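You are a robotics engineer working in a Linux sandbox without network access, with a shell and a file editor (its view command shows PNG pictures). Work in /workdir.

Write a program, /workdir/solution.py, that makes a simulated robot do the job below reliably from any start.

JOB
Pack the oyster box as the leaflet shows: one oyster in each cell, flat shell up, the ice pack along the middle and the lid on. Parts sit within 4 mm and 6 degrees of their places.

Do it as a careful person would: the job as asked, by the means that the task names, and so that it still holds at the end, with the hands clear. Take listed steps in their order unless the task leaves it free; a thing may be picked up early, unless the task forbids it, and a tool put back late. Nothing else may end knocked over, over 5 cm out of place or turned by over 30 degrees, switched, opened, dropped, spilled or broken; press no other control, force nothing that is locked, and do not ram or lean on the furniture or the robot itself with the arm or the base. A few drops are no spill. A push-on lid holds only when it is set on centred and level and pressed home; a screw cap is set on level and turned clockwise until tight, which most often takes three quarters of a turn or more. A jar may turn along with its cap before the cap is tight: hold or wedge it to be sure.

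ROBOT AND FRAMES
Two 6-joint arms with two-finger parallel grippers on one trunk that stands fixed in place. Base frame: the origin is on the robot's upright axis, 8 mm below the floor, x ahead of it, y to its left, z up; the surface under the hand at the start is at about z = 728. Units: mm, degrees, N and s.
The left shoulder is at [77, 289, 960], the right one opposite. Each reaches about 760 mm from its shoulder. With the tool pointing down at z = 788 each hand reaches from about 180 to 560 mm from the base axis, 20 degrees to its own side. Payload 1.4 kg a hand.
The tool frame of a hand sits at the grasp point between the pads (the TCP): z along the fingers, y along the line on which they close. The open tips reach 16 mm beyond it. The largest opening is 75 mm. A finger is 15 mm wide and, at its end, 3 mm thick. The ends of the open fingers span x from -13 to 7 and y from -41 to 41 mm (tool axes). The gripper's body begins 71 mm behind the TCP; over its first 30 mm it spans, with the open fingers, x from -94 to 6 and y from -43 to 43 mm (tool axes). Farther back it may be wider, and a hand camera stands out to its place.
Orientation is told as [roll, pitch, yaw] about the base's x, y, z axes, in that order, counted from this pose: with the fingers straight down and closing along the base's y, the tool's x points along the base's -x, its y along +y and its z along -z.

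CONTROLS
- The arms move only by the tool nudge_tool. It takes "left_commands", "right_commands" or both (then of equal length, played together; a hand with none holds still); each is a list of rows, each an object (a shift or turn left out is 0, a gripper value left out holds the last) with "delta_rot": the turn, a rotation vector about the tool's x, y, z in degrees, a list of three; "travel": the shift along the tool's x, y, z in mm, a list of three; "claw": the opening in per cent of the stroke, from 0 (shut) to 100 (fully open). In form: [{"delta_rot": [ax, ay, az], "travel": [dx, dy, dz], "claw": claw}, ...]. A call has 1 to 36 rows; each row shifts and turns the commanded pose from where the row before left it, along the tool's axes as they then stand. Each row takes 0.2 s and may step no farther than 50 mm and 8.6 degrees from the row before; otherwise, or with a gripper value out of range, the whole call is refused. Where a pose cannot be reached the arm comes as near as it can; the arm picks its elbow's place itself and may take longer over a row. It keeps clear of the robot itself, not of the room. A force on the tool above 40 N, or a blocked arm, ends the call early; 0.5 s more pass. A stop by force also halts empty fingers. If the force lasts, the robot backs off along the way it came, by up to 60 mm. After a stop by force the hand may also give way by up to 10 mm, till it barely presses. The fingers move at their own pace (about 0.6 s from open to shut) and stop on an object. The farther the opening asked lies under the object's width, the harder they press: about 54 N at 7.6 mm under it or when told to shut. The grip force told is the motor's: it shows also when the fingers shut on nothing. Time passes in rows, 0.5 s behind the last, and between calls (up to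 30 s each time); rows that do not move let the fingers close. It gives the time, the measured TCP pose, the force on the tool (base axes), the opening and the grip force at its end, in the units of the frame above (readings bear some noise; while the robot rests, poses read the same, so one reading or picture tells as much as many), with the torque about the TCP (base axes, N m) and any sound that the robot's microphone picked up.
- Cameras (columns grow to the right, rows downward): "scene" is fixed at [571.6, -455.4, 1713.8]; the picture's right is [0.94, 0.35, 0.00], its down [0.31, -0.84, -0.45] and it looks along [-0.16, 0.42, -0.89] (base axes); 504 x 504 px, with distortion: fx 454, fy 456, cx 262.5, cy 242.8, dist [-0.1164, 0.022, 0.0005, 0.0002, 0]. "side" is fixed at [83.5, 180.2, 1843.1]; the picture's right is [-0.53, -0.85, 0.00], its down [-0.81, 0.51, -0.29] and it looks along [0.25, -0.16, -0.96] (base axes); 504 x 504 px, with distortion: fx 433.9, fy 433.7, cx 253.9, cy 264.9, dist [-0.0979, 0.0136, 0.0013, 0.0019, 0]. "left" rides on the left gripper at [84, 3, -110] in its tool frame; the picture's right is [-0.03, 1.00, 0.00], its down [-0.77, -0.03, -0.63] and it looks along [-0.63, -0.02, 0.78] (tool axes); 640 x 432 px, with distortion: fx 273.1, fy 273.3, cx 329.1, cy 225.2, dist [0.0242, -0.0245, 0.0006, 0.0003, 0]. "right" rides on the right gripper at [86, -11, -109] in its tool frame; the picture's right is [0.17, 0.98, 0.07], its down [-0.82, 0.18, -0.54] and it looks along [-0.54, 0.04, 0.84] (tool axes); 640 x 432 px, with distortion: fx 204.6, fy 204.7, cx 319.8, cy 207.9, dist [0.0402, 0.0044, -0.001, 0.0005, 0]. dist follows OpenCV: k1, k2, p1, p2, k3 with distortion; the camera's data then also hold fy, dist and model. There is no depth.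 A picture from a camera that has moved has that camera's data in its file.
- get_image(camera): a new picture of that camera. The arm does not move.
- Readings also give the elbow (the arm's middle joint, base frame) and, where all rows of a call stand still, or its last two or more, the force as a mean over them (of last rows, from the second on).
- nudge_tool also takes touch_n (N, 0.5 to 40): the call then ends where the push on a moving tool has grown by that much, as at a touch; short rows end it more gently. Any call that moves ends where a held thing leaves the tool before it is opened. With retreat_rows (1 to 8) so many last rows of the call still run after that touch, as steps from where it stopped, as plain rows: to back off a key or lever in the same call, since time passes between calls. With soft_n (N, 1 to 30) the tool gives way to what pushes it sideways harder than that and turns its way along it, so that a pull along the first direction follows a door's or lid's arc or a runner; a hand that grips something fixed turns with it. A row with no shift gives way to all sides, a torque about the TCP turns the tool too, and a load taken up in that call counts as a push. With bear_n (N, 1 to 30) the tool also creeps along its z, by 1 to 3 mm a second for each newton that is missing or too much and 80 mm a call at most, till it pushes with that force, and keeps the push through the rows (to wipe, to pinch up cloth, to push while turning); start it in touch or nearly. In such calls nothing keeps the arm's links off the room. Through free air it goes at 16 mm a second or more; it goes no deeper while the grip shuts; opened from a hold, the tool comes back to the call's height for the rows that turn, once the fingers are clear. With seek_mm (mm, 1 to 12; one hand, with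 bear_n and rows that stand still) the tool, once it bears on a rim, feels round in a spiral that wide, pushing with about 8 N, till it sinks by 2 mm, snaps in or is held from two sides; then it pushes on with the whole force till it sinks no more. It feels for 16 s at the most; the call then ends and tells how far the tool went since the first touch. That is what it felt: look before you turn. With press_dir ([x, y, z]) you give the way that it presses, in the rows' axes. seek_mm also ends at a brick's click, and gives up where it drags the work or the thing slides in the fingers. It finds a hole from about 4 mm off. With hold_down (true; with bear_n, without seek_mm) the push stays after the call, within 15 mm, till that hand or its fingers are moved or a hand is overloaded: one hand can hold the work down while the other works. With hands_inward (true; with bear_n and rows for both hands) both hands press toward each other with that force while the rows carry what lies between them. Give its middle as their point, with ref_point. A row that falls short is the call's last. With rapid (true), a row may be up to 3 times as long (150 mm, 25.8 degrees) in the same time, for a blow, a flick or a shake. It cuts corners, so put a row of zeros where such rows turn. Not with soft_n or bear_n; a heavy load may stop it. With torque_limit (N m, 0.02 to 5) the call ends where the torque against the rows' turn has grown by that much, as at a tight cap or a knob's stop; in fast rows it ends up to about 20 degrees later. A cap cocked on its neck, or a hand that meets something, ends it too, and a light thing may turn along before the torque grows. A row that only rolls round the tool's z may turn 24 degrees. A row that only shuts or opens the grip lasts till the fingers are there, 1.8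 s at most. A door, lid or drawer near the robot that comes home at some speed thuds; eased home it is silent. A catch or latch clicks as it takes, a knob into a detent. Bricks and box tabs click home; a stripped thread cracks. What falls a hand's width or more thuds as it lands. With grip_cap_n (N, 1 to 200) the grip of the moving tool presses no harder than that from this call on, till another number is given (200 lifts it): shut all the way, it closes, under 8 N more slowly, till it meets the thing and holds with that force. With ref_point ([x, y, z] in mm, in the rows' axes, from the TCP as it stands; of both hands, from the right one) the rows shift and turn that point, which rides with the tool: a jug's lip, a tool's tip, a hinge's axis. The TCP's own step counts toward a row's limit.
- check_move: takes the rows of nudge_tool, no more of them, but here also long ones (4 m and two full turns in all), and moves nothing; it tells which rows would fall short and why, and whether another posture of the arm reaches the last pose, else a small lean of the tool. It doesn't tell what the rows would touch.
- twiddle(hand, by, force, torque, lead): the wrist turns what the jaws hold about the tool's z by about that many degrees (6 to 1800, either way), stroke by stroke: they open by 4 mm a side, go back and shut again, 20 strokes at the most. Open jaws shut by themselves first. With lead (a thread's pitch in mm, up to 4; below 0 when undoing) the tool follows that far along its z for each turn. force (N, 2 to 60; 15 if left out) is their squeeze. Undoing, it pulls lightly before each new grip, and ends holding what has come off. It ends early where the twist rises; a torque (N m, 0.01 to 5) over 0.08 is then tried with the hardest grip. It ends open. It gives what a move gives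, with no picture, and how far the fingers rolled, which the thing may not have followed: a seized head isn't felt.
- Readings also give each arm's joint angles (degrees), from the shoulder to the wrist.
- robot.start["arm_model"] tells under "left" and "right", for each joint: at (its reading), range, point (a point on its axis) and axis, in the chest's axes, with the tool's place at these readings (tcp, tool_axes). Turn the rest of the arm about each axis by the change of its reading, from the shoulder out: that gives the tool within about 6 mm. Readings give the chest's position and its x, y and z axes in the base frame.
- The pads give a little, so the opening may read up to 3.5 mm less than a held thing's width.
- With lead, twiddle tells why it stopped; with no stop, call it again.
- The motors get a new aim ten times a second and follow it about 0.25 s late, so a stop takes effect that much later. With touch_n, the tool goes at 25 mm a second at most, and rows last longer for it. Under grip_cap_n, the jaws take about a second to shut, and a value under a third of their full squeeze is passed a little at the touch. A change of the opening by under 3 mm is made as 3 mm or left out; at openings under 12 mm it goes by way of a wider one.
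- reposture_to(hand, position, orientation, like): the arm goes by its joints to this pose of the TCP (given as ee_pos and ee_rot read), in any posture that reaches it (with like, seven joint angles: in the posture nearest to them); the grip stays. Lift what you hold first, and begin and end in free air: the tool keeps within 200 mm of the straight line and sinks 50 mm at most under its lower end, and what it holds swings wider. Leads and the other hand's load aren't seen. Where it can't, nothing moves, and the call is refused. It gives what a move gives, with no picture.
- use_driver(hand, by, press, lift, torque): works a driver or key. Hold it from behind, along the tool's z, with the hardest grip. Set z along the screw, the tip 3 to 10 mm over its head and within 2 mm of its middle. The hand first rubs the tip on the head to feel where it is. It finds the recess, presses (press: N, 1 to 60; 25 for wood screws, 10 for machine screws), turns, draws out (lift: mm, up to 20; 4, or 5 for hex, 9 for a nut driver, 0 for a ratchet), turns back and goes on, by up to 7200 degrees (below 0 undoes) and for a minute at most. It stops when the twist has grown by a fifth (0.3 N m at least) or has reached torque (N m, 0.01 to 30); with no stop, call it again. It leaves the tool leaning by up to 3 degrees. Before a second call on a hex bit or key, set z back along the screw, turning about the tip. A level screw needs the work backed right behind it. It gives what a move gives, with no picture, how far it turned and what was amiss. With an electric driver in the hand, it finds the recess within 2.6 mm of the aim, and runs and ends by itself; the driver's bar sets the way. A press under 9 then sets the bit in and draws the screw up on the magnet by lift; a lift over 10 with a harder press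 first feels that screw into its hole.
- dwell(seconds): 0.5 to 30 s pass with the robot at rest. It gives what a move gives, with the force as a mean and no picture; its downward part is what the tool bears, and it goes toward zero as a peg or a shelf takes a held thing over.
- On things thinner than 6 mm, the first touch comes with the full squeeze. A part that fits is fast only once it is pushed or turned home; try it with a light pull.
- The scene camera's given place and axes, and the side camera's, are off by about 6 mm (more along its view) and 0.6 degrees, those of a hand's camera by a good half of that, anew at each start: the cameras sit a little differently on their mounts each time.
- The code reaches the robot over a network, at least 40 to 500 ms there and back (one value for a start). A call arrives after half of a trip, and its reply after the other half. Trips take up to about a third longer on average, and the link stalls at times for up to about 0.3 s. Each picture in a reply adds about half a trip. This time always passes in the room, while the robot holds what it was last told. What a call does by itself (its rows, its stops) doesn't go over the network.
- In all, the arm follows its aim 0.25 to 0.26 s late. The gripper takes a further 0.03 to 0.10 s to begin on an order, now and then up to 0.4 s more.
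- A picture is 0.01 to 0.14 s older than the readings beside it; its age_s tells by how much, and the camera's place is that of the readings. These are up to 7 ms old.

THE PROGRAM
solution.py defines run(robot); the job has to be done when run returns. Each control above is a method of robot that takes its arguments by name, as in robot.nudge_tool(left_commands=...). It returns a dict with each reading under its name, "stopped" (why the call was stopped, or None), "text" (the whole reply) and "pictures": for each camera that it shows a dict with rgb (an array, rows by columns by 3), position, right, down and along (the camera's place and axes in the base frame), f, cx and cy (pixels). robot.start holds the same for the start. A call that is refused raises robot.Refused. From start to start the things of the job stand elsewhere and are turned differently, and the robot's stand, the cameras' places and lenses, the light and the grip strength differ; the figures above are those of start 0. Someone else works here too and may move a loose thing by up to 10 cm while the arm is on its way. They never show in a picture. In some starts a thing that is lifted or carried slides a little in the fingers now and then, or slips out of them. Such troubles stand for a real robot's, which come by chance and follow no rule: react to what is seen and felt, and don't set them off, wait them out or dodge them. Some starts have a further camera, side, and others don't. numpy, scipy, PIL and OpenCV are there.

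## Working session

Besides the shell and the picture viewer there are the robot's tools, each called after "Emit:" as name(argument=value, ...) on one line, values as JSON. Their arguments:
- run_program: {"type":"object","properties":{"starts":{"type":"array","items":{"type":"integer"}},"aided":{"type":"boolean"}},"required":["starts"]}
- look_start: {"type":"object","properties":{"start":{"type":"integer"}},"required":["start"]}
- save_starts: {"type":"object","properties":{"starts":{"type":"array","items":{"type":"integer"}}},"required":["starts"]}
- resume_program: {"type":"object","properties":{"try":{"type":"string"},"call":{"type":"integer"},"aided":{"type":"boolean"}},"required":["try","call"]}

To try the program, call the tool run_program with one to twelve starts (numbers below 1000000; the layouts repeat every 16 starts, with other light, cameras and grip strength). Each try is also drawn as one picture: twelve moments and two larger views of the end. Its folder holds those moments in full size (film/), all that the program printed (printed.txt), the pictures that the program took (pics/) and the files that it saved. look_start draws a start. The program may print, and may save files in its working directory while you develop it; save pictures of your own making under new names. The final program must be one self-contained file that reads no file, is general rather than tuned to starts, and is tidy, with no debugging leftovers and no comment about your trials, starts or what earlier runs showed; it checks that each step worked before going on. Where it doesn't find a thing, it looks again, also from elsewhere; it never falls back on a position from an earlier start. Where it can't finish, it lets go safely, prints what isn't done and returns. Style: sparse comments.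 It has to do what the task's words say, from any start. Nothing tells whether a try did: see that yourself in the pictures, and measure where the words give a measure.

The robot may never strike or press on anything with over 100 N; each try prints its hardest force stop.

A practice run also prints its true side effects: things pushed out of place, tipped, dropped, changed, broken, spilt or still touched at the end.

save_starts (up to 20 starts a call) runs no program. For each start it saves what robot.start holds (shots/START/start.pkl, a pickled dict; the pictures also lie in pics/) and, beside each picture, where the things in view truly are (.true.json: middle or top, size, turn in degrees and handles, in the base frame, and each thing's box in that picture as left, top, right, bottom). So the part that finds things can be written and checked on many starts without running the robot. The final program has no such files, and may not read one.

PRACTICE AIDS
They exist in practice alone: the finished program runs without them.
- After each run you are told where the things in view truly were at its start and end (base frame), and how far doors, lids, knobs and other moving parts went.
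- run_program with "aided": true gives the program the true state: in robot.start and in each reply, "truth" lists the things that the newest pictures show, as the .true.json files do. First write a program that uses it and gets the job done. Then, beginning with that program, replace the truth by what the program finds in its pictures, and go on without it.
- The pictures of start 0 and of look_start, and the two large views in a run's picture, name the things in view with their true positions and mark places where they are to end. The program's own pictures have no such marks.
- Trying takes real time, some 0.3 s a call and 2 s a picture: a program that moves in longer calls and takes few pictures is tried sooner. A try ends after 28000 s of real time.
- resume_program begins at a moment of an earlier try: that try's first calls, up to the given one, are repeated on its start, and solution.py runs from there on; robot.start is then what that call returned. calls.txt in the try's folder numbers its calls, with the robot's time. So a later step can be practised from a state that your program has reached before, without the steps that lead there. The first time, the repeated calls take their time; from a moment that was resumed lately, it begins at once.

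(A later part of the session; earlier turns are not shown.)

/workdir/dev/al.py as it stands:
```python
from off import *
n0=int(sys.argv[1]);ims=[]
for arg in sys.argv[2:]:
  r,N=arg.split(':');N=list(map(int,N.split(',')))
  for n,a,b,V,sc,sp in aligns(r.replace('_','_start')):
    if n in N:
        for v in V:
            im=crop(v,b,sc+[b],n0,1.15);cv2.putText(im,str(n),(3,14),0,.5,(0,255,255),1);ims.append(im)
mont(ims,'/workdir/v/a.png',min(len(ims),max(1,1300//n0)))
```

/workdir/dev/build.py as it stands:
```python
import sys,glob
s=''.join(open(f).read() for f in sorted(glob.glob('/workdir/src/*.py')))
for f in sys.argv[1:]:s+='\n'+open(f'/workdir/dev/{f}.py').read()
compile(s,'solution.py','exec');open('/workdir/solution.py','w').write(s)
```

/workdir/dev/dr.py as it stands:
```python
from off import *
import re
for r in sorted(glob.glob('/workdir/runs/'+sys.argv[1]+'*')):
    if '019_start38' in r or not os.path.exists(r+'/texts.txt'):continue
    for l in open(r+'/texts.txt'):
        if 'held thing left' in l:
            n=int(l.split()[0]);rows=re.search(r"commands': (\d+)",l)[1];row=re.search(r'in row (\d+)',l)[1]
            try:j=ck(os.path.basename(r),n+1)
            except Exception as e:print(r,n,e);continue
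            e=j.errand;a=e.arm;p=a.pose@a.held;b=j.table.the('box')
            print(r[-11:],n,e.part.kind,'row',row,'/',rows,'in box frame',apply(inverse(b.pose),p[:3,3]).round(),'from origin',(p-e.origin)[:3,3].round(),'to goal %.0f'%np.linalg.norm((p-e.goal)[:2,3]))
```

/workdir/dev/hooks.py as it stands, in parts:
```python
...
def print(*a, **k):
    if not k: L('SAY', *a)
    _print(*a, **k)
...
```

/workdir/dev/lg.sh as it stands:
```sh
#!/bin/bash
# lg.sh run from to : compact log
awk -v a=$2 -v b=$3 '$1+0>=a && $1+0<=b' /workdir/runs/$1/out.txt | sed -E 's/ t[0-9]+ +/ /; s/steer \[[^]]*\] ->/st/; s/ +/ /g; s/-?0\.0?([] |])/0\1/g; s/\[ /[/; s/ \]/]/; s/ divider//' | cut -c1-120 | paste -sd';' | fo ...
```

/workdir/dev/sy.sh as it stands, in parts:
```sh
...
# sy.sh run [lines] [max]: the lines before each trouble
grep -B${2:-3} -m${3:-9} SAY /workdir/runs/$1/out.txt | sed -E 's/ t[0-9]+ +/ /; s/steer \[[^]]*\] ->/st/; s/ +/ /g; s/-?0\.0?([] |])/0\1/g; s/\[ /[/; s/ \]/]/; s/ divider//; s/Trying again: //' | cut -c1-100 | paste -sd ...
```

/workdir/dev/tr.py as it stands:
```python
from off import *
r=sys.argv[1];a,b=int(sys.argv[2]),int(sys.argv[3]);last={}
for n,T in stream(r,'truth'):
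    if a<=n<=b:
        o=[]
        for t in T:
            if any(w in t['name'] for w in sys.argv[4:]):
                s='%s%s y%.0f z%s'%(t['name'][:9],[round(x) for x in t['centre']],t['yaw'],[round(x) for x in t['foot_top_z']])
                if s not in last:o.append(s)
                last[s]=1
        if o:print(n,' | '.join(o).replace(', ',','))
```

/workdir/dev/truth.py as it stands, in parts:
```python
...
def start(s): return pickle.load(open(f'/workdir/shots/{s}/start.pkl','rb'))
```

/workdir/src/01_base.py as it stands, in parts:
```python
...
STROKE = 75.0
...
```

Emit:
run_program(starts=[61,62,63,64,65,66,67,68], aided=true)

```text
start 61: the program ran to its end; ended at 2745 s after 708 calls; force stops 0; side effects: none; picture: runs/025_start61/film.png
truly, at the start (base frame, mm): oyster box middle [306.0, 250.0, 754.0], turned 8.0 degrees; long divider middle [317.0, 570.0, 740.0], turned -80.0 degrees; short divider middle [371.0, 572.0, 748.0], turned 103.0 degrees; short divider middle [405.0, 580.0, 748.0], turned 103.0 degrees; cupped oyster middle [399.0, -18.0, 743.0], turned -68.0 degrees; cupped oyster middle [440.0, -67.0, 743.0], turned 129.0 degrees; cupped oyster middle [471.0, -123.0, 743.0], turned -57.0 degrees; cupped oyster middle [309.0, -21.0, 743.0], turned -107.0 degrees; cupped oyster middle [342.0, -105.0, 743.0], turned 27.0 degrees; cupped oyster middle [350.0, -201.0, 743.0], turned 99.0 degrees; ice pack middle [565.0, -28.0, 730.0], turned 95.0 degrees; box lid middle [171.0, 579.0, 735.0], turned -81.0 degrees; divider block middle [371.0, 572.0, 731.0], turned -77.0 degrees; ice pan middle [385.0, -90.0, 730.0], turned -68.0 degrees; leaflet middle [668.0, 237.0, 845.0], turned -72.0 degrees
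truly, at the end (base frame, mm): oyster box middle [300.0, 228.0, 754.0], turned 10.0 degrees; long divider middle [300.0, 228.0, 745.0], turned -170.0 degrees; short divider middle [262.0, 221.0, 745.0], turned -80.0 degrees; short divider middle [338.0, 235.0, 745.0], turned -80.0 degrees; cupped oyster middle [291.0, 276.0, 738.0], turned 9.0 degrees; cupped oyster middle [386.0, 192.0, 738.0], turned 10.0 degrees; cupped oyster middle [231.0, 166.0, 738.0], turned 11.0 degrees; cupped oyster middle [372.0, 285.0, 738.0], turned -172.0 degrees; cupped oyster middle [303.0, 186.0, 738.0], turned 5.0 degrees; cupped oyster middle [300.0, -100.0, 743.0], turned 130.0 degrees; ice pack middle [565.0, -28.0, 730.0], turned 95.0 degrees; box lid middle [171.0, 579.0, 735.0], turned -81.0 degrees; divider block middle [370.0, 572.0, 731.0], turned -77.0 degrees; yellow gift tin middle [571.0, -703.0, 732.0], turned 33.0 degrees
truly, parts that move: blue gift box left inner wall turns from 90 (shut) to 0 (open) degrees: 0 at the start, 0 to 0 on the way, 0 at the end
Trying again: the left arm was stopped: stopped in row 13 (left hand): the held thing left the tool; the commanded pose is now the measured one.
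Trying again: the oyster is not where it was.
Trying again: the oyster is not where it was.
Trying again: the oyster is not where it was.
Trying again: the box is not where it was.
Trying again: the oyster is not in the fingers.
Trying again: the oyster is not where it was.
Trying again: the left arm was stopped: stopped in row 13 (left hand): the held thing left the tool; the commanded pose is now the measured one.
Trying again: no hand can bring the oyster to its place.
Trying again: the oyster is not in the fingers.
Trying again: the oyster is not where it was.
Trying again: no hand can bring the oyster to its place.
Trying again: no hand can bring the oyster to its place.
Trying again: no hand can bring the oyster to its place.
Trying again: no hand can bring the oyster to its place.
Trying again: no hand can bring the oyster to its place.

start 62: the program ran to its end; ended at 1123 s after 485 calls; force stops 0; side effects: none; picture: runs/025_start62/film.png
truly, at the start (base frame, mm): oyster box middle [450.0, 105.0, 758.0], turned -139.0 degrees; long divider middle [599.0, 390.0, 751.0], turned -103.0 degrees; short divider middle [635.0, 381.0, 751.0], turned 77.0 degrees; short divider middle [671.0, 373.0, 751.0], turned 77.0 degrees; cupped oyster middle [392.0, -157.0, 746.0], turned 75.0 degrees; cupped oyster middle [377.0, -224.0, 746.0], turned 123.0 degrees; cupped oyster middle [357.0, -314.0, 746.0], turned 86.0 degrees; cupped oyster middle [299.0, -109.0, 746.0], turned 39.0 degrees; cupped oyster middle [280.0, -188.0, 746.0], turned 33.0 degrees; cupped oyster middle [258.0, -267.0, 746.0], turned 27.0 degrees; ice pack middle [575.0, -222.0, 732.0], turned 168.0 degrees; box lid middle [451.0, 437.0, 738.0], turned -99.0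 degrees; ice pan middle [322.0, -206.0, 732.0], turned -108.0 degrees; divider block middle [635.0, 381.0, 733.0], turned -103.0 degrees
truly, at the end (base frame, mm): oyster box middle [454.0, 109.0, 758.0], turned -139.0 degrees; long divider middle [454.0, 108.0, 748.0], turned 41.0 degrees; short divider middle [422.0, 81.0, 748.0], turned 131.0 degrees; short divider middle [486.0, 135.0, 748.0], turned -49.0 degrees; cupped oyster middle [487.0, 68.0, 741.0], turned 41.0 degrees; cupped oyster middle [353.0, 94.0, 741.0], turned 42.0 degrees; cupped oyster middle [423.0, 12.0, 741.0], turned 41.0 degrees; cupped oyster middle [417.0, 150.0, 741.0], turned 42.0 degrees; cupped oyster middle [483.0, 205.0, 741.0], turned 42.0 degrees; cupped oyster middle [551.0, 124.0, 741.0], turned 41.0 degrees; ice pack middle [451.0, 107.0, 778.0], turned -139.0 degrees; box lid middle [453.0, 109.0, 800.0], turned -139.0 degrees; ice pan middle [322.0, -206.0, 732.0], turned -108.0 degrees; yellow gift tin middle [218.0, -757.0, 733.0], turned -15.0 degrees; divider block middle [604.0, 369.0, 733.0], turned -112.0 degrees

start 63: the program ran to its end; ended at 1149 s after 450 calls; force stops 0; side effects: none; picture: runs/025_start63/film.png
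truly, at the start (base frame, mm): oyster box middle [329.0, 238.0, 746.0], turned -168.0 degrees; long divider middle [387.0, 578.0, 740.0], turned -102.0 degrees; short divider middle [425.0, 559.0, 740.0], turned 83.0 degrees; short divider middle [458.0, 555.0, 740.0], turned 83.0 degrees; cupped oyster middle [371.0, 43.0, 736.0], turned -156.0 degrees; cupped oyster middle [394.0, -47.0, 736.0], turned 27.0 degrees; cupped oyster middle [413.0, -163.0, 736.0], turned -143.0 degrees; cupped oyster middle [287.0, 10.0, 736.0], turned -42.0 degrees; cupped oyster middle [291.0, -82.0, 736.0], turned 6.0 degrees; cupped oyster middle [320.0, -149.0, 736.0], turned -72.0 degrees; ice pack middle [631.0, -110.0, 722.0], turned 2.0 degrees; box lid middle [208.0, 511.0, 728.0], turned -72.0 degrees; yellow gift tin middle [546.0, -631.0, 725.0], turned -6.0 degrees; leaflet middle [605.0, 198.0, 838.0], turned -77.0 degrees; divider block middle [425.0, 559.0, 723.0], turned -97.0 degrees; ice pan middle [350.0, -62.0, 722.0], turned -78.0 degrees
truly, at the end (base frame, mm): oyster box middle [329.0, 241.0, 746.0], turned -166.0 degrees; long divider middle [329.0, 241.0, 737.0], turned -166.0 degrees; short divider middle [291.0, 232.0, 737.0], turned -76.0 degrees; short divider middle [367.0, 250.0, 737.0], turned -76.0 degrees; cupped oyster middle [317.0, 289.0, 731.0], turned 13.0 degrees; cupped oyster middle [393.0, 307.0, 731.0], turned 14.0 degrees; cupped oyster middle [340.0, 194.0, 731.0], turned 14.0 degrees; cupped oyster middle [416.0, 212.0, 731.0], turned 16.0 degrees; cupped oyster middle [242.0, 270.0, 731.0], turned 14.0 degrees; ice pack middle [330.0, 241.0, 764.0], turned 14.0 degrees; box lid middle [330.0, 240.0, 785.0], turned -166.0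 degrees; divider block middle [423.0, 560.0, 723.0], turned -97.0 degrees; yellow gift tin middle [546.0, -631.0, 725.0], turned -6.0 degrees
Trying again: the right arm was stopped: stopped in row 7 (right hand): the held thing left the tool; the commanded pose is now the measured one.

start 64: the program ran to its end; ended at 1195 s after 460 calls; force stops 0; side effects: none; picture: runs/025_start64/film.png
truly, at the start (base frame, mm): oyster box middle [394.0, 88.0, 763.0], turned 166.0 degrees; long divider middle [554.0, 348.0, 757.0], turned -101.0 degrees; short divider middle [590.0, 341.0, 757.0], turned 79.0 degrees; short divider middle [625.0, 334.0, 757.0], turned 79.0 degrees; cupped oyster middle [371.0, -134.0, 752.0], turned 101.0 degrees; cupped oyster middle [352.0, -214.0, 752.0], turned 51.0 degrees; cupped oyster middle [311.0, -285.0, 752.0], turned 19.0 degrees; cupped oyster middle [283.0, -98.0, 752.0], turned 19.0 degrees; cupped oyster middle [249.0, -181.0, 752.0], turned 19.0 degrees; cupped oyster middle [227.0, -263.0, 752.0], turned -131.0 degrees; ice pack middle [560.0, -279.0, 737.0], turned 97.0 degrees; box lid middle [406.0, 375.0, 743.0], turned -104.0 degrees; ice pan middle [302.0, -196.0, 738.0], turned -110.0 degrees; divider block middle [590.0, 341.0, 739.0], turned -101.0 degrees
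truly, at the end (base frame, mm): oyster box middle [397.0, 97.0, 763.0], turned 166.0 degrees; long divider middle [397.0, 97.0, 754.0], turned 166.0 degrees; short divider middle [437.0, 87.0, 754.0], turned -104.0 degrees; short divider middle [356.0, 107.0, 754.0], turned 76.0 degrees; cupped oyster middle [464.0, 24.0, 747.0], turned 166.0 degrees; cupped oyster middle [303.0, 64.0, 747.0], turned 167.0 degrees; cupped oyster middle [384.0, 45.0, 747.0], turned 166.0 degrees; cupped oyster middle [409.0, 147.0, 747.0], turned 165.0 degrees; cupped oyster middle [490.0, 125.0, 747.0], turned 166.0 degrees; cupped oyster middle [328.0, 170.0, 747.0], turned 166.0 degrees; ice pack middle [395.0, 97.0, 783.0], turned 166.0 degrees; box lid middle [397.0, 97.0, 805.0], turned 166.0 degrees; ice pan middle [302.0, -196.0, 738.0], turned -110.0 degrees; divider block middle [591.0, 341.0, 739.0], turned -101.0 degrees; yellow gift tin middle [187.0, -786.0, 739.0], turned -13.0 degrees

start 65: the program ran to its end; ended at 1550 s after 540 calls; force stops 0; side effects: none; picture: runs/025_start65/film.png
truly, at the start (base frame, mm): oyster box middle [472.0, 80.0, 755.0], turned -178.0 degrees; long divider middle [629.0, 352.0, 748.0], turned -104.0 degrees; short divider middle [666.0, 343.0, 748.0], turned 76.0 degrees; short divider middle [702.0, 333.0, 748.0], turned 76.0 degrees; cupped oyster middle [429.0, -122.0, 743.0], turned -162.0 degrees; cupped oyster middle [411.0, -224.0, 743.0], turned -82.0 degrees; cupped oyster middle [389.0, -297.0, 743.0], turned -66.0 degrees; cupped oyster middle [330.0, -128.0, 743.0], turned -102.0 degrees; cupped oyster middle [307.0, -205.0, 743.0], turned 81.0 degrees; cupped oyster middle [277.0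, -294.0, 743.0], turned -83.0 degrees; ice pack middle [571.0, -294.0, 728.0], turned -74.0 degrees; box lid middle [467.0, 395.0, 734.0], turned -103.0 degrees; ice pan middle [364.0, -206.0, 728.0], turned -102.0 degrees
truly, at the end (base frame, mm): oyster box middle [450.0, 104.0, 755.0], turned 169.0 degrees; long divider middle [450.0, 103.0, 745.0], turned 169.0 degrees; short divider middle [493.0, 95.0, 745.0], turned -101.0 degrees; short divider middle [407.0, 112.0, 745.0], turned 79.0 degrees; cupped oyster middle [460.0, 156.0, 738.0], turned -10.0 degrees; cupped oyster middle [376.0, 173.0, 738.0], turned -11.0 degrees; cupped oyster middle [439.0, 48.0, 738.0], turned -12.0 degrees; cupped oyster middle [546.0, 138.0, 738.0], turned -13.0 degrees; cupped oyster middle [525.0, 34.0, 738.0], turned -11.0 degrees; cupped oyster middle [353.0, 67.0, 738.0], turned -11.0 degrees; ice pack middle [449.0, 102.0, 775.0], turned -12.0 degrees; box lid middle [450.0, 104.0, 798.0], turned 169.0 degrees; ice pan middle [364.0, -206.0, 728.0], turned -102.0 degrees; yellow gift tin middle [301.0, -831.0, 729.0], turned -71.0 degrees
Trying again: the lid is not where it was.

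start 66: the program ran to its end; ended at 1531 s after 613 calls; force stops 0; side effects: none; picture: runs/025_start66/film.png
truly, at the start (base frame, mm): oyster box middle [419.0, 125.0, 761.0], turned -91.0 degrees; long divider middle [624.0, 442.0, 747.0], turned -92.0 degrees; short divider middle [672.0, 441.0, 755.0], turned 88.0 degrees; short divider middle [708.0, 439.0, 755.0], turned 88.0 degrees; cupped oyster middle [481.0, -124.0, 751.0], turned -123.0 degrees; cupped oyster middle [460.0, -200.0, 751.0], turned -147.0 degrees; cupped oyster middle [439.0, -289.0, 751.0], turned 120.0 degrees; cupped oyster middle [378.0, -96.0, 751.0], turned -180.0 degrees; cupped oyster middle [361.0, -176.0, 751.0], turned 105.0 degrees; cupped oyster middle [326.0, -280.0, 751.0], turned -160.0 degrees; ice pack middle [702.0, -209.0, 736.0], turned -121.0 degrees; box lid middle [464.0, 415.0, 742.0], turned -81.0 degrees; ice pan middle [393.0, -201.0, 737.0], turned -103.0 degrees
truly, at the end (base frame, mm): oyster box middle [414.0, 124.0, 761.0], turned -91.0 degrees; long divider middle [414.0, 124.0, 752.0], turned -91.0 degrees; short divider middle [413.0, 84.0, 752.0], turned -1.0 degrees; short divider middle [414.0, 165.0, 752.0], turned 179.0 degrees; cupped oyster middle [363.0, 124.0, 746.0], turned -91.0 degrees; cupped oyster middle [466.0, 204.0, 746.0], turned -90.0 degrees; cupped oyster middle [463.0, 124.0, 746.0], turned -91.0 degrees; cupped oyster middle [364.0, 206.0, 746.0], turned -91.0 degrees; cupped oyster middle [362.0, 46.0, 746.0], turned -89.0 degrees; ice pack middle [413.0, 122.0, 780.0], turned -91.0 degrees; box lid middle [414.0, 124.0, 802.0], turned 89.0 degrees; ice pan middle [393.0, -201.0, 737.0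], turned -103.0 degrees; yellow gift tin middle [302.0, -829.0, 738.0], turned -65.0 degrees; divider block middle [671.0, 439.0, 738.0], turned -92.0 degrees
Trying again: the oyster is not where it was.

start 67: the program ran to its end; ended at 1099 s after 417 calls; force stops 0; side effects: none; picture: runs/025_start67/film.png
truly, at the start (base frame, mm): oyster box middle [343.0, 253.0, 746.0], turned -168.0 degrees; long divider middle [375.0, 563.0, 739.0], turned -84.0 degrees; short divider middle [410.0, 566.0, 739.0], turned 96.0 degrees; short divider middle [445.0, 570.0, 739.0], turned 96.0 degrees; cupped oyster middle [399.0, 33.0, 735.0], turned -57.0 degrees; cupped oyster middle [403.0, -29.0, 735.0], turned -80.0 degrees; cupped oyster middle [414.0, -124.0, 735.0], turned -100.0 degrees; cupped oyster middle [291.0, 24.0, 735.0], turned 146.0 degrees; cupped oyster middle [318.0, -83.0, 735.0], turned -72.0 degrees; cupped oyster middle [327.0, -149.0, 735.0], turned 134.0 degrees; ice pack middle [590.0, -35.0, 721.0], turned 111.0 degrees; box lid middle [215.0, 547.0, 727.0], turned -83.0 degrees; divider block middle [410.0, 566.0, 722.0], turned -84.0 degrees; yellow gift tin middle [483.0, -639.0, 723.0], turned 37.0 degrees; ice pan middle [360.0, -56.0, 721.0], turned -76.0 degrees; leaflet middle [643.0, 342.0, 836.0], turned -79.0 degrees
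truly, at the end (base frame, mm): oyster box middle [340.0, 261.0, 746.0], turned -167.0 degrees; long divider middle [341.0, 261.0, 736.0], turned -167.0 degrees; short divider middle [301.0, 252.0, 736.0], turned -77.0 degrees; short divider middle [380.0, 270.0, 736.0], turned -77.0 degrees; cupped oyster middle [351.0, 212.0, 730.0], turned -168.0 degrees; cupped oyster middle [409.0, 327.0, 730.0], turned -168.0 degrees; cupped oyster middle [430.0, 228.0, 730.0], turned -168.0 degrees; cupped oyster middle [251.0, 293.0, 730.0], turned -166.0 degrees; cupped oyster middle [272.0, 195.0, 730.0], turned -167.0 degrees; cupped oyster middle [329.0, 309.0, 730.0], turned -167.0 degrees; ice pack middle [340.0, 262.0, 765.0], turned -167.0 degrees; box lid middle [341.0, 261.0, 786.0], turned -168.0 degrees; divider block middle [411.0, 566.0, 722.0], turned -84.0 degrees; yellow gift tin middle [483.0, -639.0, 723.0], turned 37.0 degrees; leaflet middle [643.0, 342.0, 836.0], turned -79.0 degrees

start 68: the program ran to its end; ended at 1479 s after 574 calls; force stops 0; side effects: none; picture: runs/025_start68/film.png
truly, at the start (base frame, mm): oyster box middle [476.0, 128.0, 750.0], turned -7.0 degrees; long divider middle [574.0, 465.0, 744.0], turned -89.0 degrees; short divider middle [610.0, 465.0, 744.0], turned 91.0 degrees; short divider middle [646.0, 465.0, 744.0], turned 91.0 degrees; cupped oyster middle [525.0, -121.0, 738.0], turned 18.0 degrees; cupped oyster middle [495.0, -184.0, 738.0], turned 62.0 degrees; cupped oyster middle [500.0, -266.0, 738.0], turned -12.0 degrees; cupped oyster middle [412.0, -92.0, 738.0], turned 41.0 degrees; cupped oyster middle [394.0, -162.0, 738.0], turned -163.0 degrees; cupped oyster middle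 [377.0, -255.0, 738.0], turned -89.0 degrees; ice pack middle [728.0, -130.0, 725.0], turned 160.0 degrees; box lid middle [425.0, 452.0, 731.0], turned 91.0 degrees; yellow gift tin middle [453.0, -725.0, 727.0], turned 18.0 degrees; ice pan middle [447.0, -173.0, 724.0], turned -102.0 degrees; divider block middle [610.0, 465.0, 726.0], turned -89.0 degrees
truly, at the end (base frame, mm): oyster box middle [469.0, 136.0, 750.0], turned -6.0 degrees; long divider middle [469.0, 136.0, 741.0], turned 174.0 degrees; short divider middle [428.0, 140.0, 741.0], turned 84.0 degrees; short divider middle [510.0, 132.0, 741.0], turned 84.0 degrees; cupped oyster middle [473.0, 188.0, 734.0], turned -5.0 degrees; cupped oyster middle [546.0, 78.0, 734.0], turned -5.0 degrees; cupped oyster middle [464.0, 84.0, 734.0], turned -7.0 degrees; cupped oyster middle [392.0, 195.0, 734.0], turned -6.0 degrees; cupped oyster middle [557.0, 179.0, 734.0], turned -5.0 degrees; cupped oyster middle [381.0, 94.0, 734.0], turned -8.0 degrees; ice pack middle [469.0, 138.0, 769.0], turned 175.0 degrees; box lid middle [470.0, 136.0, 791.0], turned -6.0 degrees; yellow gift tin middle [453.0, -725.0, 727.0], turned 18.0 degrees; divider block middle [607.0, 462.0, 726.0], turned -89.0 degrees; ice pan middle [447.0, -173.0, 724.0], turned -102.0 degrees
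```

```bash
cd /workdir/dev; export OMP_NUM_THREADS=1; grep "GRIP\|SAY\|LOCATED\|RELEASE\|SEARCH" ../runs/025_start61/out.txt | sed -E 's/ t[0-9]+ +/ /; s/ +/ /g; s/Trying again: //; s/oyster/oy/g; s/\. / /g; s/\.\]/]/g' | cut -c1-70 | sed -n 7,75p | paste -sd';'; echo; python3 tr.py 025_start61 170 640 "cupped" | sed 's/cupped oy//g' | cut -c1-200 | head -50
```

```text
185 GRIP left oy [309 -21 731] x-8 p-10 r-4 to [372 310 726];197 SAY the left arm was stopped: stopped in row 13 (left hand): the h;203 SEARCH box [302 248 720] 0.96 1135;203 LOCATED box [302 248 720];207 SEARCH oy [388 118 721] 0.87 97;207 LOCATED oy [388 118 721];207 GRIP left oy [388 118 721] x-8 p-10 r-4 to [372 309 726];211 SAY the oy is not where it was.;217 SEARCH box [302 248 720] 0.92 1323;217 LOCATED box [302 248 720];221 SEARCH oy [386 122 721] 0.73 124;228 SEARCH oy [388 126 721] 0.76 185;232 SEARCH oy [385 122 721] 0.74 326;232 LOCATED oy [385 122 721];232 GRIP left oy [385 122 721] x-8 p10 r0 to [300 -40 731];236 SAY the oy is not where it was.;242 SEARCH box [301 248 720] 0.92 1334;242 LOCATED box [301 248 720];246 SEARCH oy [385 121 721] 0.83 118;250 SEARCH oy [385 122 721] 0.81 228;250 LOCATED oy [385 122 721];250 GRIP left oy [385 122 721] x-8 p10 r0 to [300 -40 731];253 SAY the oy is not where it was.;258 SEARCH box [303 249 720] 0.93 1138;258 LOCATED box [303 249 720];264 SEARCH oy [422 -47 757] 0.94 82;264 LOCATED oy [422 -47 757];270 SEARCH oy [441 -66 731] 1.95 100;270 LOCATED oy [441 -66 731];270 GRIP left oy [ 343 -106 731] x-8 p-10 r0 to [311 200 726];291 RELEASE [-0.9 -1 -0.1 0.7 -0.5 -0.5];296 GRIP right oy [ 472 -123 731] x-8 p-30 r8 to [233 187 727];319 RELEASE [ 0.8 -0.6 -0.4 1.6 -0 0.4];326 SAY the box is not where it was.;332 SEARCH box [224 214 721] 0.69 1353;340 SEARCH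 box [296 227 721] 0.93 2828;340 LOCATED box [296 227 721];347 SEARCH oy [226 167 726] 1.90 100;347 LOCATED oy [226 167 726];347 GRIP left oy [226 167 726] x-8 p0 r-8 to [227 164 726];364 RELEASE [-0 -0 0.1 1.8 0.3 -0.2];369 GRIP left oy [422 -47 757] x-8 p-10 r4 to [382 192 726];379 SAY the oy is not in the fingers.;385 SEARCH box [296 227 721] 0.96 1255;385 LOCATED box [296 227 721];389 SEARCH oy [391 101 721] 0.82 38;394 SEARCH oy [399 103 721] 0.78 108;398 SEARCH oy [391 102 721] 0.88 202;398 LOCATED oy [391 102 721];398 GRIP left oy [391 102 721] x-8 p0 r8 to [300 -40 731];401 SAY the oy is not where it was.;406 SEARCH box [297 227 721] 0.91 1391;406 LOCATED box [297 227 721];411 SEARCH oy [396 107 716] 0.90 74;411 LOCATED oy [396 107 716];411 GRIP left oy [399 -18 731] x-8 p-10 r0 to [288 276 726];434 RELEASE [ 0.7 -0.2 -0.7 0.3 -0.9 -0.7];439 GRIP right oy [441 -66 731] x-8 p-5 r0 to [300 -20 731];455 RELEASE [-0 -1.3 -0.1 0.2 0 0.1];460 GRIP left oy [300 -21 731] x-8 p0 r4 to [383 192 726];470 SAY the left arm was stopped: stopped in row 13 (left hand): the h;477 SEARCH box [296 227 721] 0.95 1553;477 LOCATED box [296 227 721];482 SEARCH oy [313 -17 731] 1.94 100;482 LOCATED oy [313 -17 731];482 GRIP left oy [313 -17 731] x-8 p0 r4 to [383 193 726];498 RELEASE [ 0.6 0.8 0.2 -0.1 0.1 -0.8];503 SAY no hand can bring the oy to its place.;509 SEARCH box [298 227 721] 0.96 1783

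171 [399,-18,743] y-68 z[731,756] | [440,-67,743] y129 z[731,756] | [471,-123,743] y-57 z[731,756] | [309,-21,743] y-107 z[731,756] | [342,-105,743] y27 z[731,756] | [350,-201,743] y99 z[731,756]
200 [391,123,734] y57 z[721,746]
282 [309,201,812] y10 z[797,826]
285 [308,201,755] y10 z[741,768]
288 [312,200,740] y10 z[727,753]
291 [308,202,739] y10 z[726,752]
296 [308,202,738] y10 z[726,751]
307 [233,186,813] y11 z[800,826]
310 [231,185,752] y9 z[739,766]
314 [231,188,739] y9 z[725,752]
319 [230,186,739] y9 z[725,752] | [307,202,738] y10 z[726,751]
326 [226,167,738] y12 z[726,751] | [395,105,734] y83 z[721,746] | [300,185,738] y5 z[726,751]
358 [229,165,813] y12 z[800,825]
361 [226,164,753] y10 z[739,766]
364 [227,165,739] y11 z[726,753]
369 [228,165,738] y11 z[726,751]
420 [286,277,810] y10 z[795,825]
423 [286,277,750] y10 z[737,764]
427 [286,276,738] y10 z[726,751]
431 [286,277,739] y11 z[725,752]
434 [287,275,738] y10 z[726,751] | [300,184,738] y5 z[726,751]
449 [300,-20,774] y130 z[761,787]
452 [299,-20,759] y130 z[746,772]
455 [300,-22,744] y130 z[730,757]
460 [300,-22,743] y130 z[731,756]
473 [315,-18,743] y45 z[731,756]
492 [379,193,812] y11 z[798,825]
495 [382,191,752] y10 z[739,765]
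498 [384,192,738] y10 z[726,751]
503 [289,275,738] y10 z[726,751] | [385,192,738] y11 z[726,751] | [230,165,738] y11 z[726,751] | [302,185,738] y5 z[726,751]
531 [320,-20,777] y-50 z[761,794]
534 [318,-21,761] y-54 z[744,777]
538 [319,-21,746] y-54 z[729,762]
543 [319,-22,743] y-53 z[731,756]
555 [298,-98,775] y130 z[762,788]
558 [299,-100,758] y130 z[745,771]
561 [300,-100,744] y130 z[731,758]
566 [300,-100,743] y130 z[731,756]
579 [315,-17,743] y-48 z[731,756]
624 [364,287,815] y-174 z[801,829]
627 [369,289,758] y-173 z[743,773]
631 [369,287,741] y-173 z[726,755]
636 [291,276,738] y9 z[726,751] | [386,192,738] y10 z[726,751] | [231,166,738] y11 z[726,751] | [370,288,738] y-173 z[726,751] | [303,186,738] y5 z[726,751]
```

```bash
cd /workdir/dev; export OMP_NUM_THREADS=1; grep "align.*oyster" ../runs/025_start61/out.txt | awk '$1>=200 && $1<=264' | cut -c1-90; N=$(grep "align.*oyster" ../runs/025_start61/out.txt | awk '$1==207 || $1==211 || $1==236|| $1==264' | sed -E 's/.*#([0-9]+).*/\1/' | awk 'NR%2==1' | paste -sd,); echo $N; python3 al.py 300 025_61:$N
```

```text
207 t542     align#48 oyster 0.87 97 [ 0.2 -0.  -0.  -0.   0.  -0.2]
207 t542     align#49 oyster 0.87 97 [ 0.  -0.  -0.  -0.   0.  -0.1]
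211 t587   align#50 oyster 0.30 35 [ 1.8  1.5 -0.   0.  -0.  -1.3]
211 t587   align#51 oyster 0.36 33 [ 0.4 -5.5 -0.   0.  -0.  -0.6]
221 t625     align#53 oyster 0.73 124 [-0.1 -0.   0.  -0.   0.  -0.2]
221 t625     align#54 oyster 0.72 124 [ 0.  0.  0. -0. -0. -0.]
228 t681     align#55 oyster 0.76 185 [-3.5  0.9 -0.   0.   0.   2.7]
228 t681     align#56 oyster 0.67 203 [-8.6  0.1  0.  -0.   0.  13.1]
232 t720     align#57 oyster 0.74 326 [-0.1 -0.   0.  -0.   0.  -0.3]
232 t720     align#58 oyster 0.74 326 [ 0.   0.   0.  -0.   0.   0.1]
236 t764   align#59 oyster 0.48 51 [ 3.3 -2.9 -0.   0.  -0.   1.2]
236 t764   align#60 oyster 0.49 51 [0.1 0.  0.  0.  0.  0.2]
246 t800     align#62 oyster 0.83 118 [-0.1  0.1  0.  -0.   0.  -0.4]
246 t800     align#63 oyster 0.82 118 [-0. -0.  0. -0.  0.  0.]
250 t840     align#64 oyster 0.81 228 [ 0.   0.  -0.   0.   0.  -0.1]
250 t840     align#65 oyster 0.81 228 [-0.   0.  -0.   0.   0.  -0.1]
253 t883   align#66 oyster 0.52 52 [ 2.7 -2.7 -0.   0.  -0.   1. ]
253 t883   align#67 oyster 0.53 52 [-0.  -0.1 -0.  -0.  -0.  -0.1]
264 t925     align#69 oyster 0.73 94 [-0. -0. -0.  0.  0. -0.]
264 t925     align#70 oyster 0.73 94 [ 0. -0. -0.  0. -0.  0.]
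48,50,59,69
```

View /workdir/v/a.png

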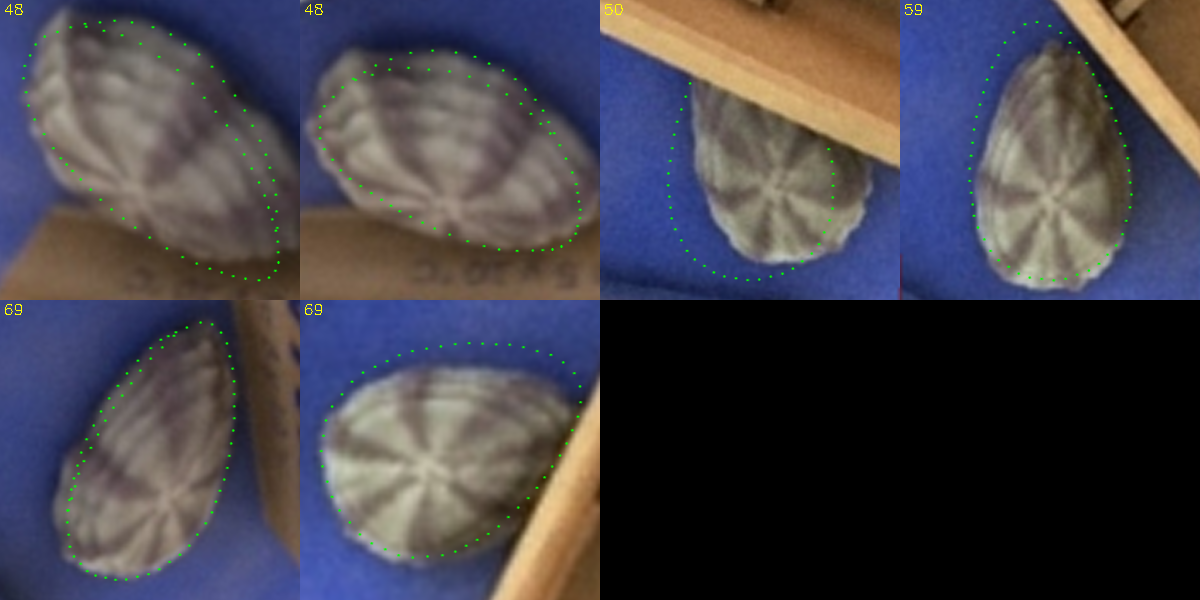

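```bash
cd /workdir/dev; export OMP_NUM_THREADS=1; awk '$1>=503 && $1<=640' ../runs/025_start61/out.txt | grep "GRIP\|SAY\|SEARCH oy\|RELEASE" | sed -E 's/ t[0-9]+ +/ /; s/ +/ /g; s/Trying again: //; s/oyster/oy/g; s/\. / /g; s/\.\]/]/g' | cut -c1-70 | paste -sd';'; echo; ./lg.sh 025_start61 314 326; echo; python3 dr.py 02 2>&1 | cut -c1-170 | tail -32
```

```text
503 SAY no hand can bring the oy to its place.;516 SEARCH oy [396 105 717] 0.80 100;522 SEARCH oy [392 106 717] 0.82 194;522 GRIP left oy [392 106 717] x-8 p5 r12 to [320 -20 731];538 RELEASE [ 0.6 -0.4 -1.5 0.2 0.4 0.1];543 GRIP right oy [ 351 -202 731] x-8 p0 r0 to [ 300 -100 731];561 RELEASE [ 1.3 0.6 0.6 0.2 -0.1 0.1];566 GRIP left oy [322 -20 731] x-8 p0 r4 to [367 290 726];574 SAY the oy is not in the fingers.;588 SEARCH oy [312 -17 727] 0.67 125;592 SEARCH oy [317 -14 728] 0.74 218;596 SEARCH oy [312 -21 729] 0.80 323;596 GRIP left oy [312 -21 729] x-8 p-10 r-4 to [367 291 726];600 SAY the oy is not where it was.;611 SEARCH oy [314 -13 727] 0.86 128;611 GRIP left oy [314 -13 727] x-8 p-10 r4 to [366 290 726];631 RELEASE [ 0.7 0.4 -0.9 0 -0.4 -0 ];636 GRIP left oy [369 294 726] x-8 p0 r4 to [370 290 726]

314 align#96 box 0.95 325 [-0.5 0.3 -0.1 -0.1 0.1 0.3];314 align#97 oyster 0.00 0 [0 0 0 0 0 0];314 align#98 oyster 0.00 0 [0 0 0 0 0 0];315 st [2.0 4.1 6.0|1.0 -0.7 -0.1];316 st [0.2 -2.0 -1.8|-0.4 0 0];317 st [0.2 1.2 -0.8|0.3 -0.1 0];318 st [0.4 -0.5 0.4|-0.3 0.2 0];318 height -1.1;319 align#99 box 0.96 322 [0.4 -0.4 -0.3 -0.2 0 -0.3];319 align#100 oyster 0.00 0 [0 0 0 0 0 0];319 align#101 oyster 0.00 0 [0 0 0 0 0 0];319 RELEASE [0.8 -0.6 -0.4 1.6 0 0.4];320 gap 52.9 -> 51.3 F 0;321 gap 56.0 -> 51.9 F 0;322 gap 51.9 -> 51.9 F 0;323 st [-4.3 -10.1 -15.5|-2.7 0.4 0.1];324 st [1.2 0.4 3.0|0.2 -0.3 -0.2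];325 gap 75.0 -> 74.7 F 0;326 align#102 box 0.61 783 [-9.5 2.3 -0.1 0 -0.2 0.8];326 align#103 box 0.61 783 [0 0 0 0 0 0];326 SAY Trying again: the box is not where it was.;326 ck;326 RECOVER oyster

020_start38 305 oyster row 8 / 8 in box frame [-184. -242.   40.] from origin [ 3. -1. 31.] to goal 14
020_start42 279 oyster row 10 / 14 in box frame [76. 45. 68.] from origin [-0.  0. 63.] to goal 4
020_start44 310 oyster row 10 / 16 in box frame [-275.   31.   43.] from origin [-136.   81.   31.] to goal 25
021_start49 277 oyster row 8 / 8 in box frame [  29. -405.   44.] from origin [ 4.  1. 33.] to goal 351
021_start49 427 oyster row 8 / 8 in box frame [  32. -230.   48.] from origin [ 5. -5. 37.] to goal 287
021_start52 317 oyster row 8 / 8 in box frame [-74. 239.  44.] from origin [ 3.  0. 34.] to goal 201
022_start54 559 oyster row 8 / 12 in box frame [-189. -266.   62.] from origin [ 1. -4. 52.] to goal 412
023_start42 380 oyster row 7 / 8 in box frame [102. 394.  42.] from origin [ 1.  0. 31.] to goal 182
023_start54 417 oyster row 8 / 12 in box frame [-200. -262.   63.] from origin [ 2. -2. 52.] to goal 369
023_start54 466 oyster row 10 / 31 in box frame [ -91. -276.   67.] from origin [75. 58. 57.] to goal 283
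023_start60 399 oyster row 7 / 8 in box frame [-275.   41.   42.] from origin [ 2.  0. 33.] to goal 216
025_start61 196 oyster row 13 / 31 in box frame [  42. -148.   77.] from origin [ 59. 130.  67.] to goal 201
025_start61 469 oyster row 13 / 35 in box frame [  -8. -179.   71.] from origin [21. 70. 60.] to goal 156
025_start63 357 ice pack row 7 / 8 in box frame [ 223. -414.   44.] from origin [11.  2. 43.] to goal 470
```

```bash
cd /workdir/dev; cat > x_4.py <<'E'
def run(robot):
    def go(gap=None,dz=0,**k):
        row={'travel':[0,0,dz]}
        if gap is not None:row['claw']=100*gap/STROKE
        r=robot.nudge_tool(right_commands=[row],**k);print(gap,k,'->',r['right_finger_gap'],r['right_gripper_force'],np.round(r['right_contact_force']),flush=True);return r['right_finger_gap']
    print('held',robot.start['right_finger_gap'])
    g=go(52.9);g=go(56);g=go(g);g=go(56);g=go(g-1);g=go(56);g=go(g-1.6);g=go(56);g=go(g-2.2);g=go(56);g=go(g-3.1)
    go(0);go(56,grip_cap_n=1);go(56);go(62,grip_cap_n=1);go(0,grip_cap_n=200)
    for x in(49,50,51):go(x);go(0)
    go(50.5);go(51.5);go(52.2);go(0)
E
python3 build.py x_4; grep "^319 " ../runs/025_start61/calls.txt
```

```text
319 1121.4 s get_image
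```

Emit:
resume_program(try="025_start61", call=319, aided=true)

```text
start 61: the program ran to its end; ended at 1173 s after 26 calls; force stops 0; side effects: ob oyster2 is still touched; picture: runs/026_start61/film.png
truly, at the start (base frame, mm): oyster box middle [306.0, 250.0, 754.0], turned 8.0 degrees; long divider middle [317.0, 570.0, 740.0], turned -80.0 degrees; short divider middle [371.0, 572.0, 748.0], turned 103.0 degrees; short divider middle [405.0, 580.0, 748.0], turned 103.0 degrees; cupped oyster middle [399.0, -18.0, 743.0], turned -68.0 degrees; cupped oyster middle [440.0, -67.0, 743.0], turned 129.0 degrees; cupped oyster middle [471.0, -123.0, 743.0], turned -57.0 degrees; cupped oyster middle [309.0, -21.0, 743.0], turned -107.0 degrees; cupped oyster middle [342.0, -105.0, 743.0], turned 27.0 degrees; cupped oyster middle [350.0, -201.0, 743.0], turned 99.0 degrees; ice pack middle [565.0, -28.0, 730.0], turned 95.0 degrees; box lid middle [171.0, 579.0, 735.0], turned -81.0 degrees; divider block middle [371.0, 572.0, 731.0], turned -77.0 degrees; ice pan middle [385.0, -90.0, 730.0], turned -68.0 degrees; leaflet middle [668.0, 237.0, 845.0], turned -72.0 degrees
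truly, at the end (base frame, mm): oyster box middle [300.0, 247.0, 754.0], turned 8.0 degrees; long divider middle [301.0, 248.0, 745.0], turned -172.0 degrees; short divider middle [262.0, 243.0, 745.0], turned -82.0 degrees; short divider middle [339.0, 253.0, 745.0], turned -82.0 degrees; cupped oyster middle [399.0, -18.0, 743.0], turned -68.0 degrees; cupped oyster middle [440.0, -67.0, 743.0], turned 129.0 degrees; cupped oyster middle [228.0, 186.0, 738.0], turned 8.0 degrees; cupped oyster middle [391.0, 123.0, 734.0], turned 57.0 degrees; cupped oyster middle [306.0, 201.0, 738.0], turned 9.0 degrees; cupped oyster middle [350.0, -201.0, 743.0], turned 99.0 degrees; ice pack middle [565.0, -28.0, 730.0], turned 95.0 degrees; box lid middle [171.0, 579.0, 735.0], turned -81.0 degrees; divider block middle [370.0, 572.0, 731.0], turned -77.0 degrees; ice pan middle [385.0, -90.0, 730.0], turned -68.0 degrees; leaflet middle [668.0, 237.0, 845.0], turned -72.0 degrees
truly, parts that move: blue gift box left inner wall turns from 90 (shut) to 0 (open) degrees: 0 at the start, 0 to 0 on the way, 0 at the end
held 47.7
52.9 {} -> 50.4 0.1 [-2. -4. -1.]
56 {} -> 50.7 0.0 [-1. -3. -2.]
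50.7 {} -> 50.7 0.1 [-2. -2.  1.]
56 {} -> 51.0 0.1 [-1. -3. -0.]
50.0 {} -> 51.0 0.1 [ 0. -3. -0.]
56 {} -> 51.0 0.0 [-2. -3.  0.]
49.4 {} -> 51.0 0.1 [-2. -3.  1.]
56 {} -> 51.3 0.1 [-2. -2. -1.]
49.099999999999994 {} -> 48.6 2.3 [-1. -1. -0.]
56 {} -> 52.5 0.0 [-2. -3. -2.]
49.4 {} -> 49.5 0.0 [-2. -0. -1.]
0 {} -> 47.7 58.8 [-1. -1. -1.]
56 {'grip_cap_n': 1} -> 53.7 0.0 [ 1. -2.  1.]
56 {} -> 53.7 0.0 [-1. -2. -0.]
62 {'grip_cap_n': 1} -> 54.6 0.0 [-1. -2.  0.]
0 {'grip_cap_n': 200} -> 47.7 59.6 [-0. -0.  0.]
49 {} -> 49.2 0.0 [-1. -0. -0.]
0 {} -> 47.7 59.1 [-0.  0. -0.]
50 {} -> 50.4 0.0 [-1. -1. -1.]
0 {} -> 47.7 59.3 [-1. -2.  0.]
51 {} -> 50.7 0.0 [-2. -2. -0.]
0 {} -> 47.7 58.8 [-2. -4.  1.]
50.5 {} -> 50.7 0.0 [ 1. -0. -1.]
51.5 {} -> 50.7 0.0 [-0.  0. -0.]
52.2 {} -> 50.7 0.0 [-0. -2. -1.]
0 {} -> 47.7 59.0 [-2. -4. -0.]
```

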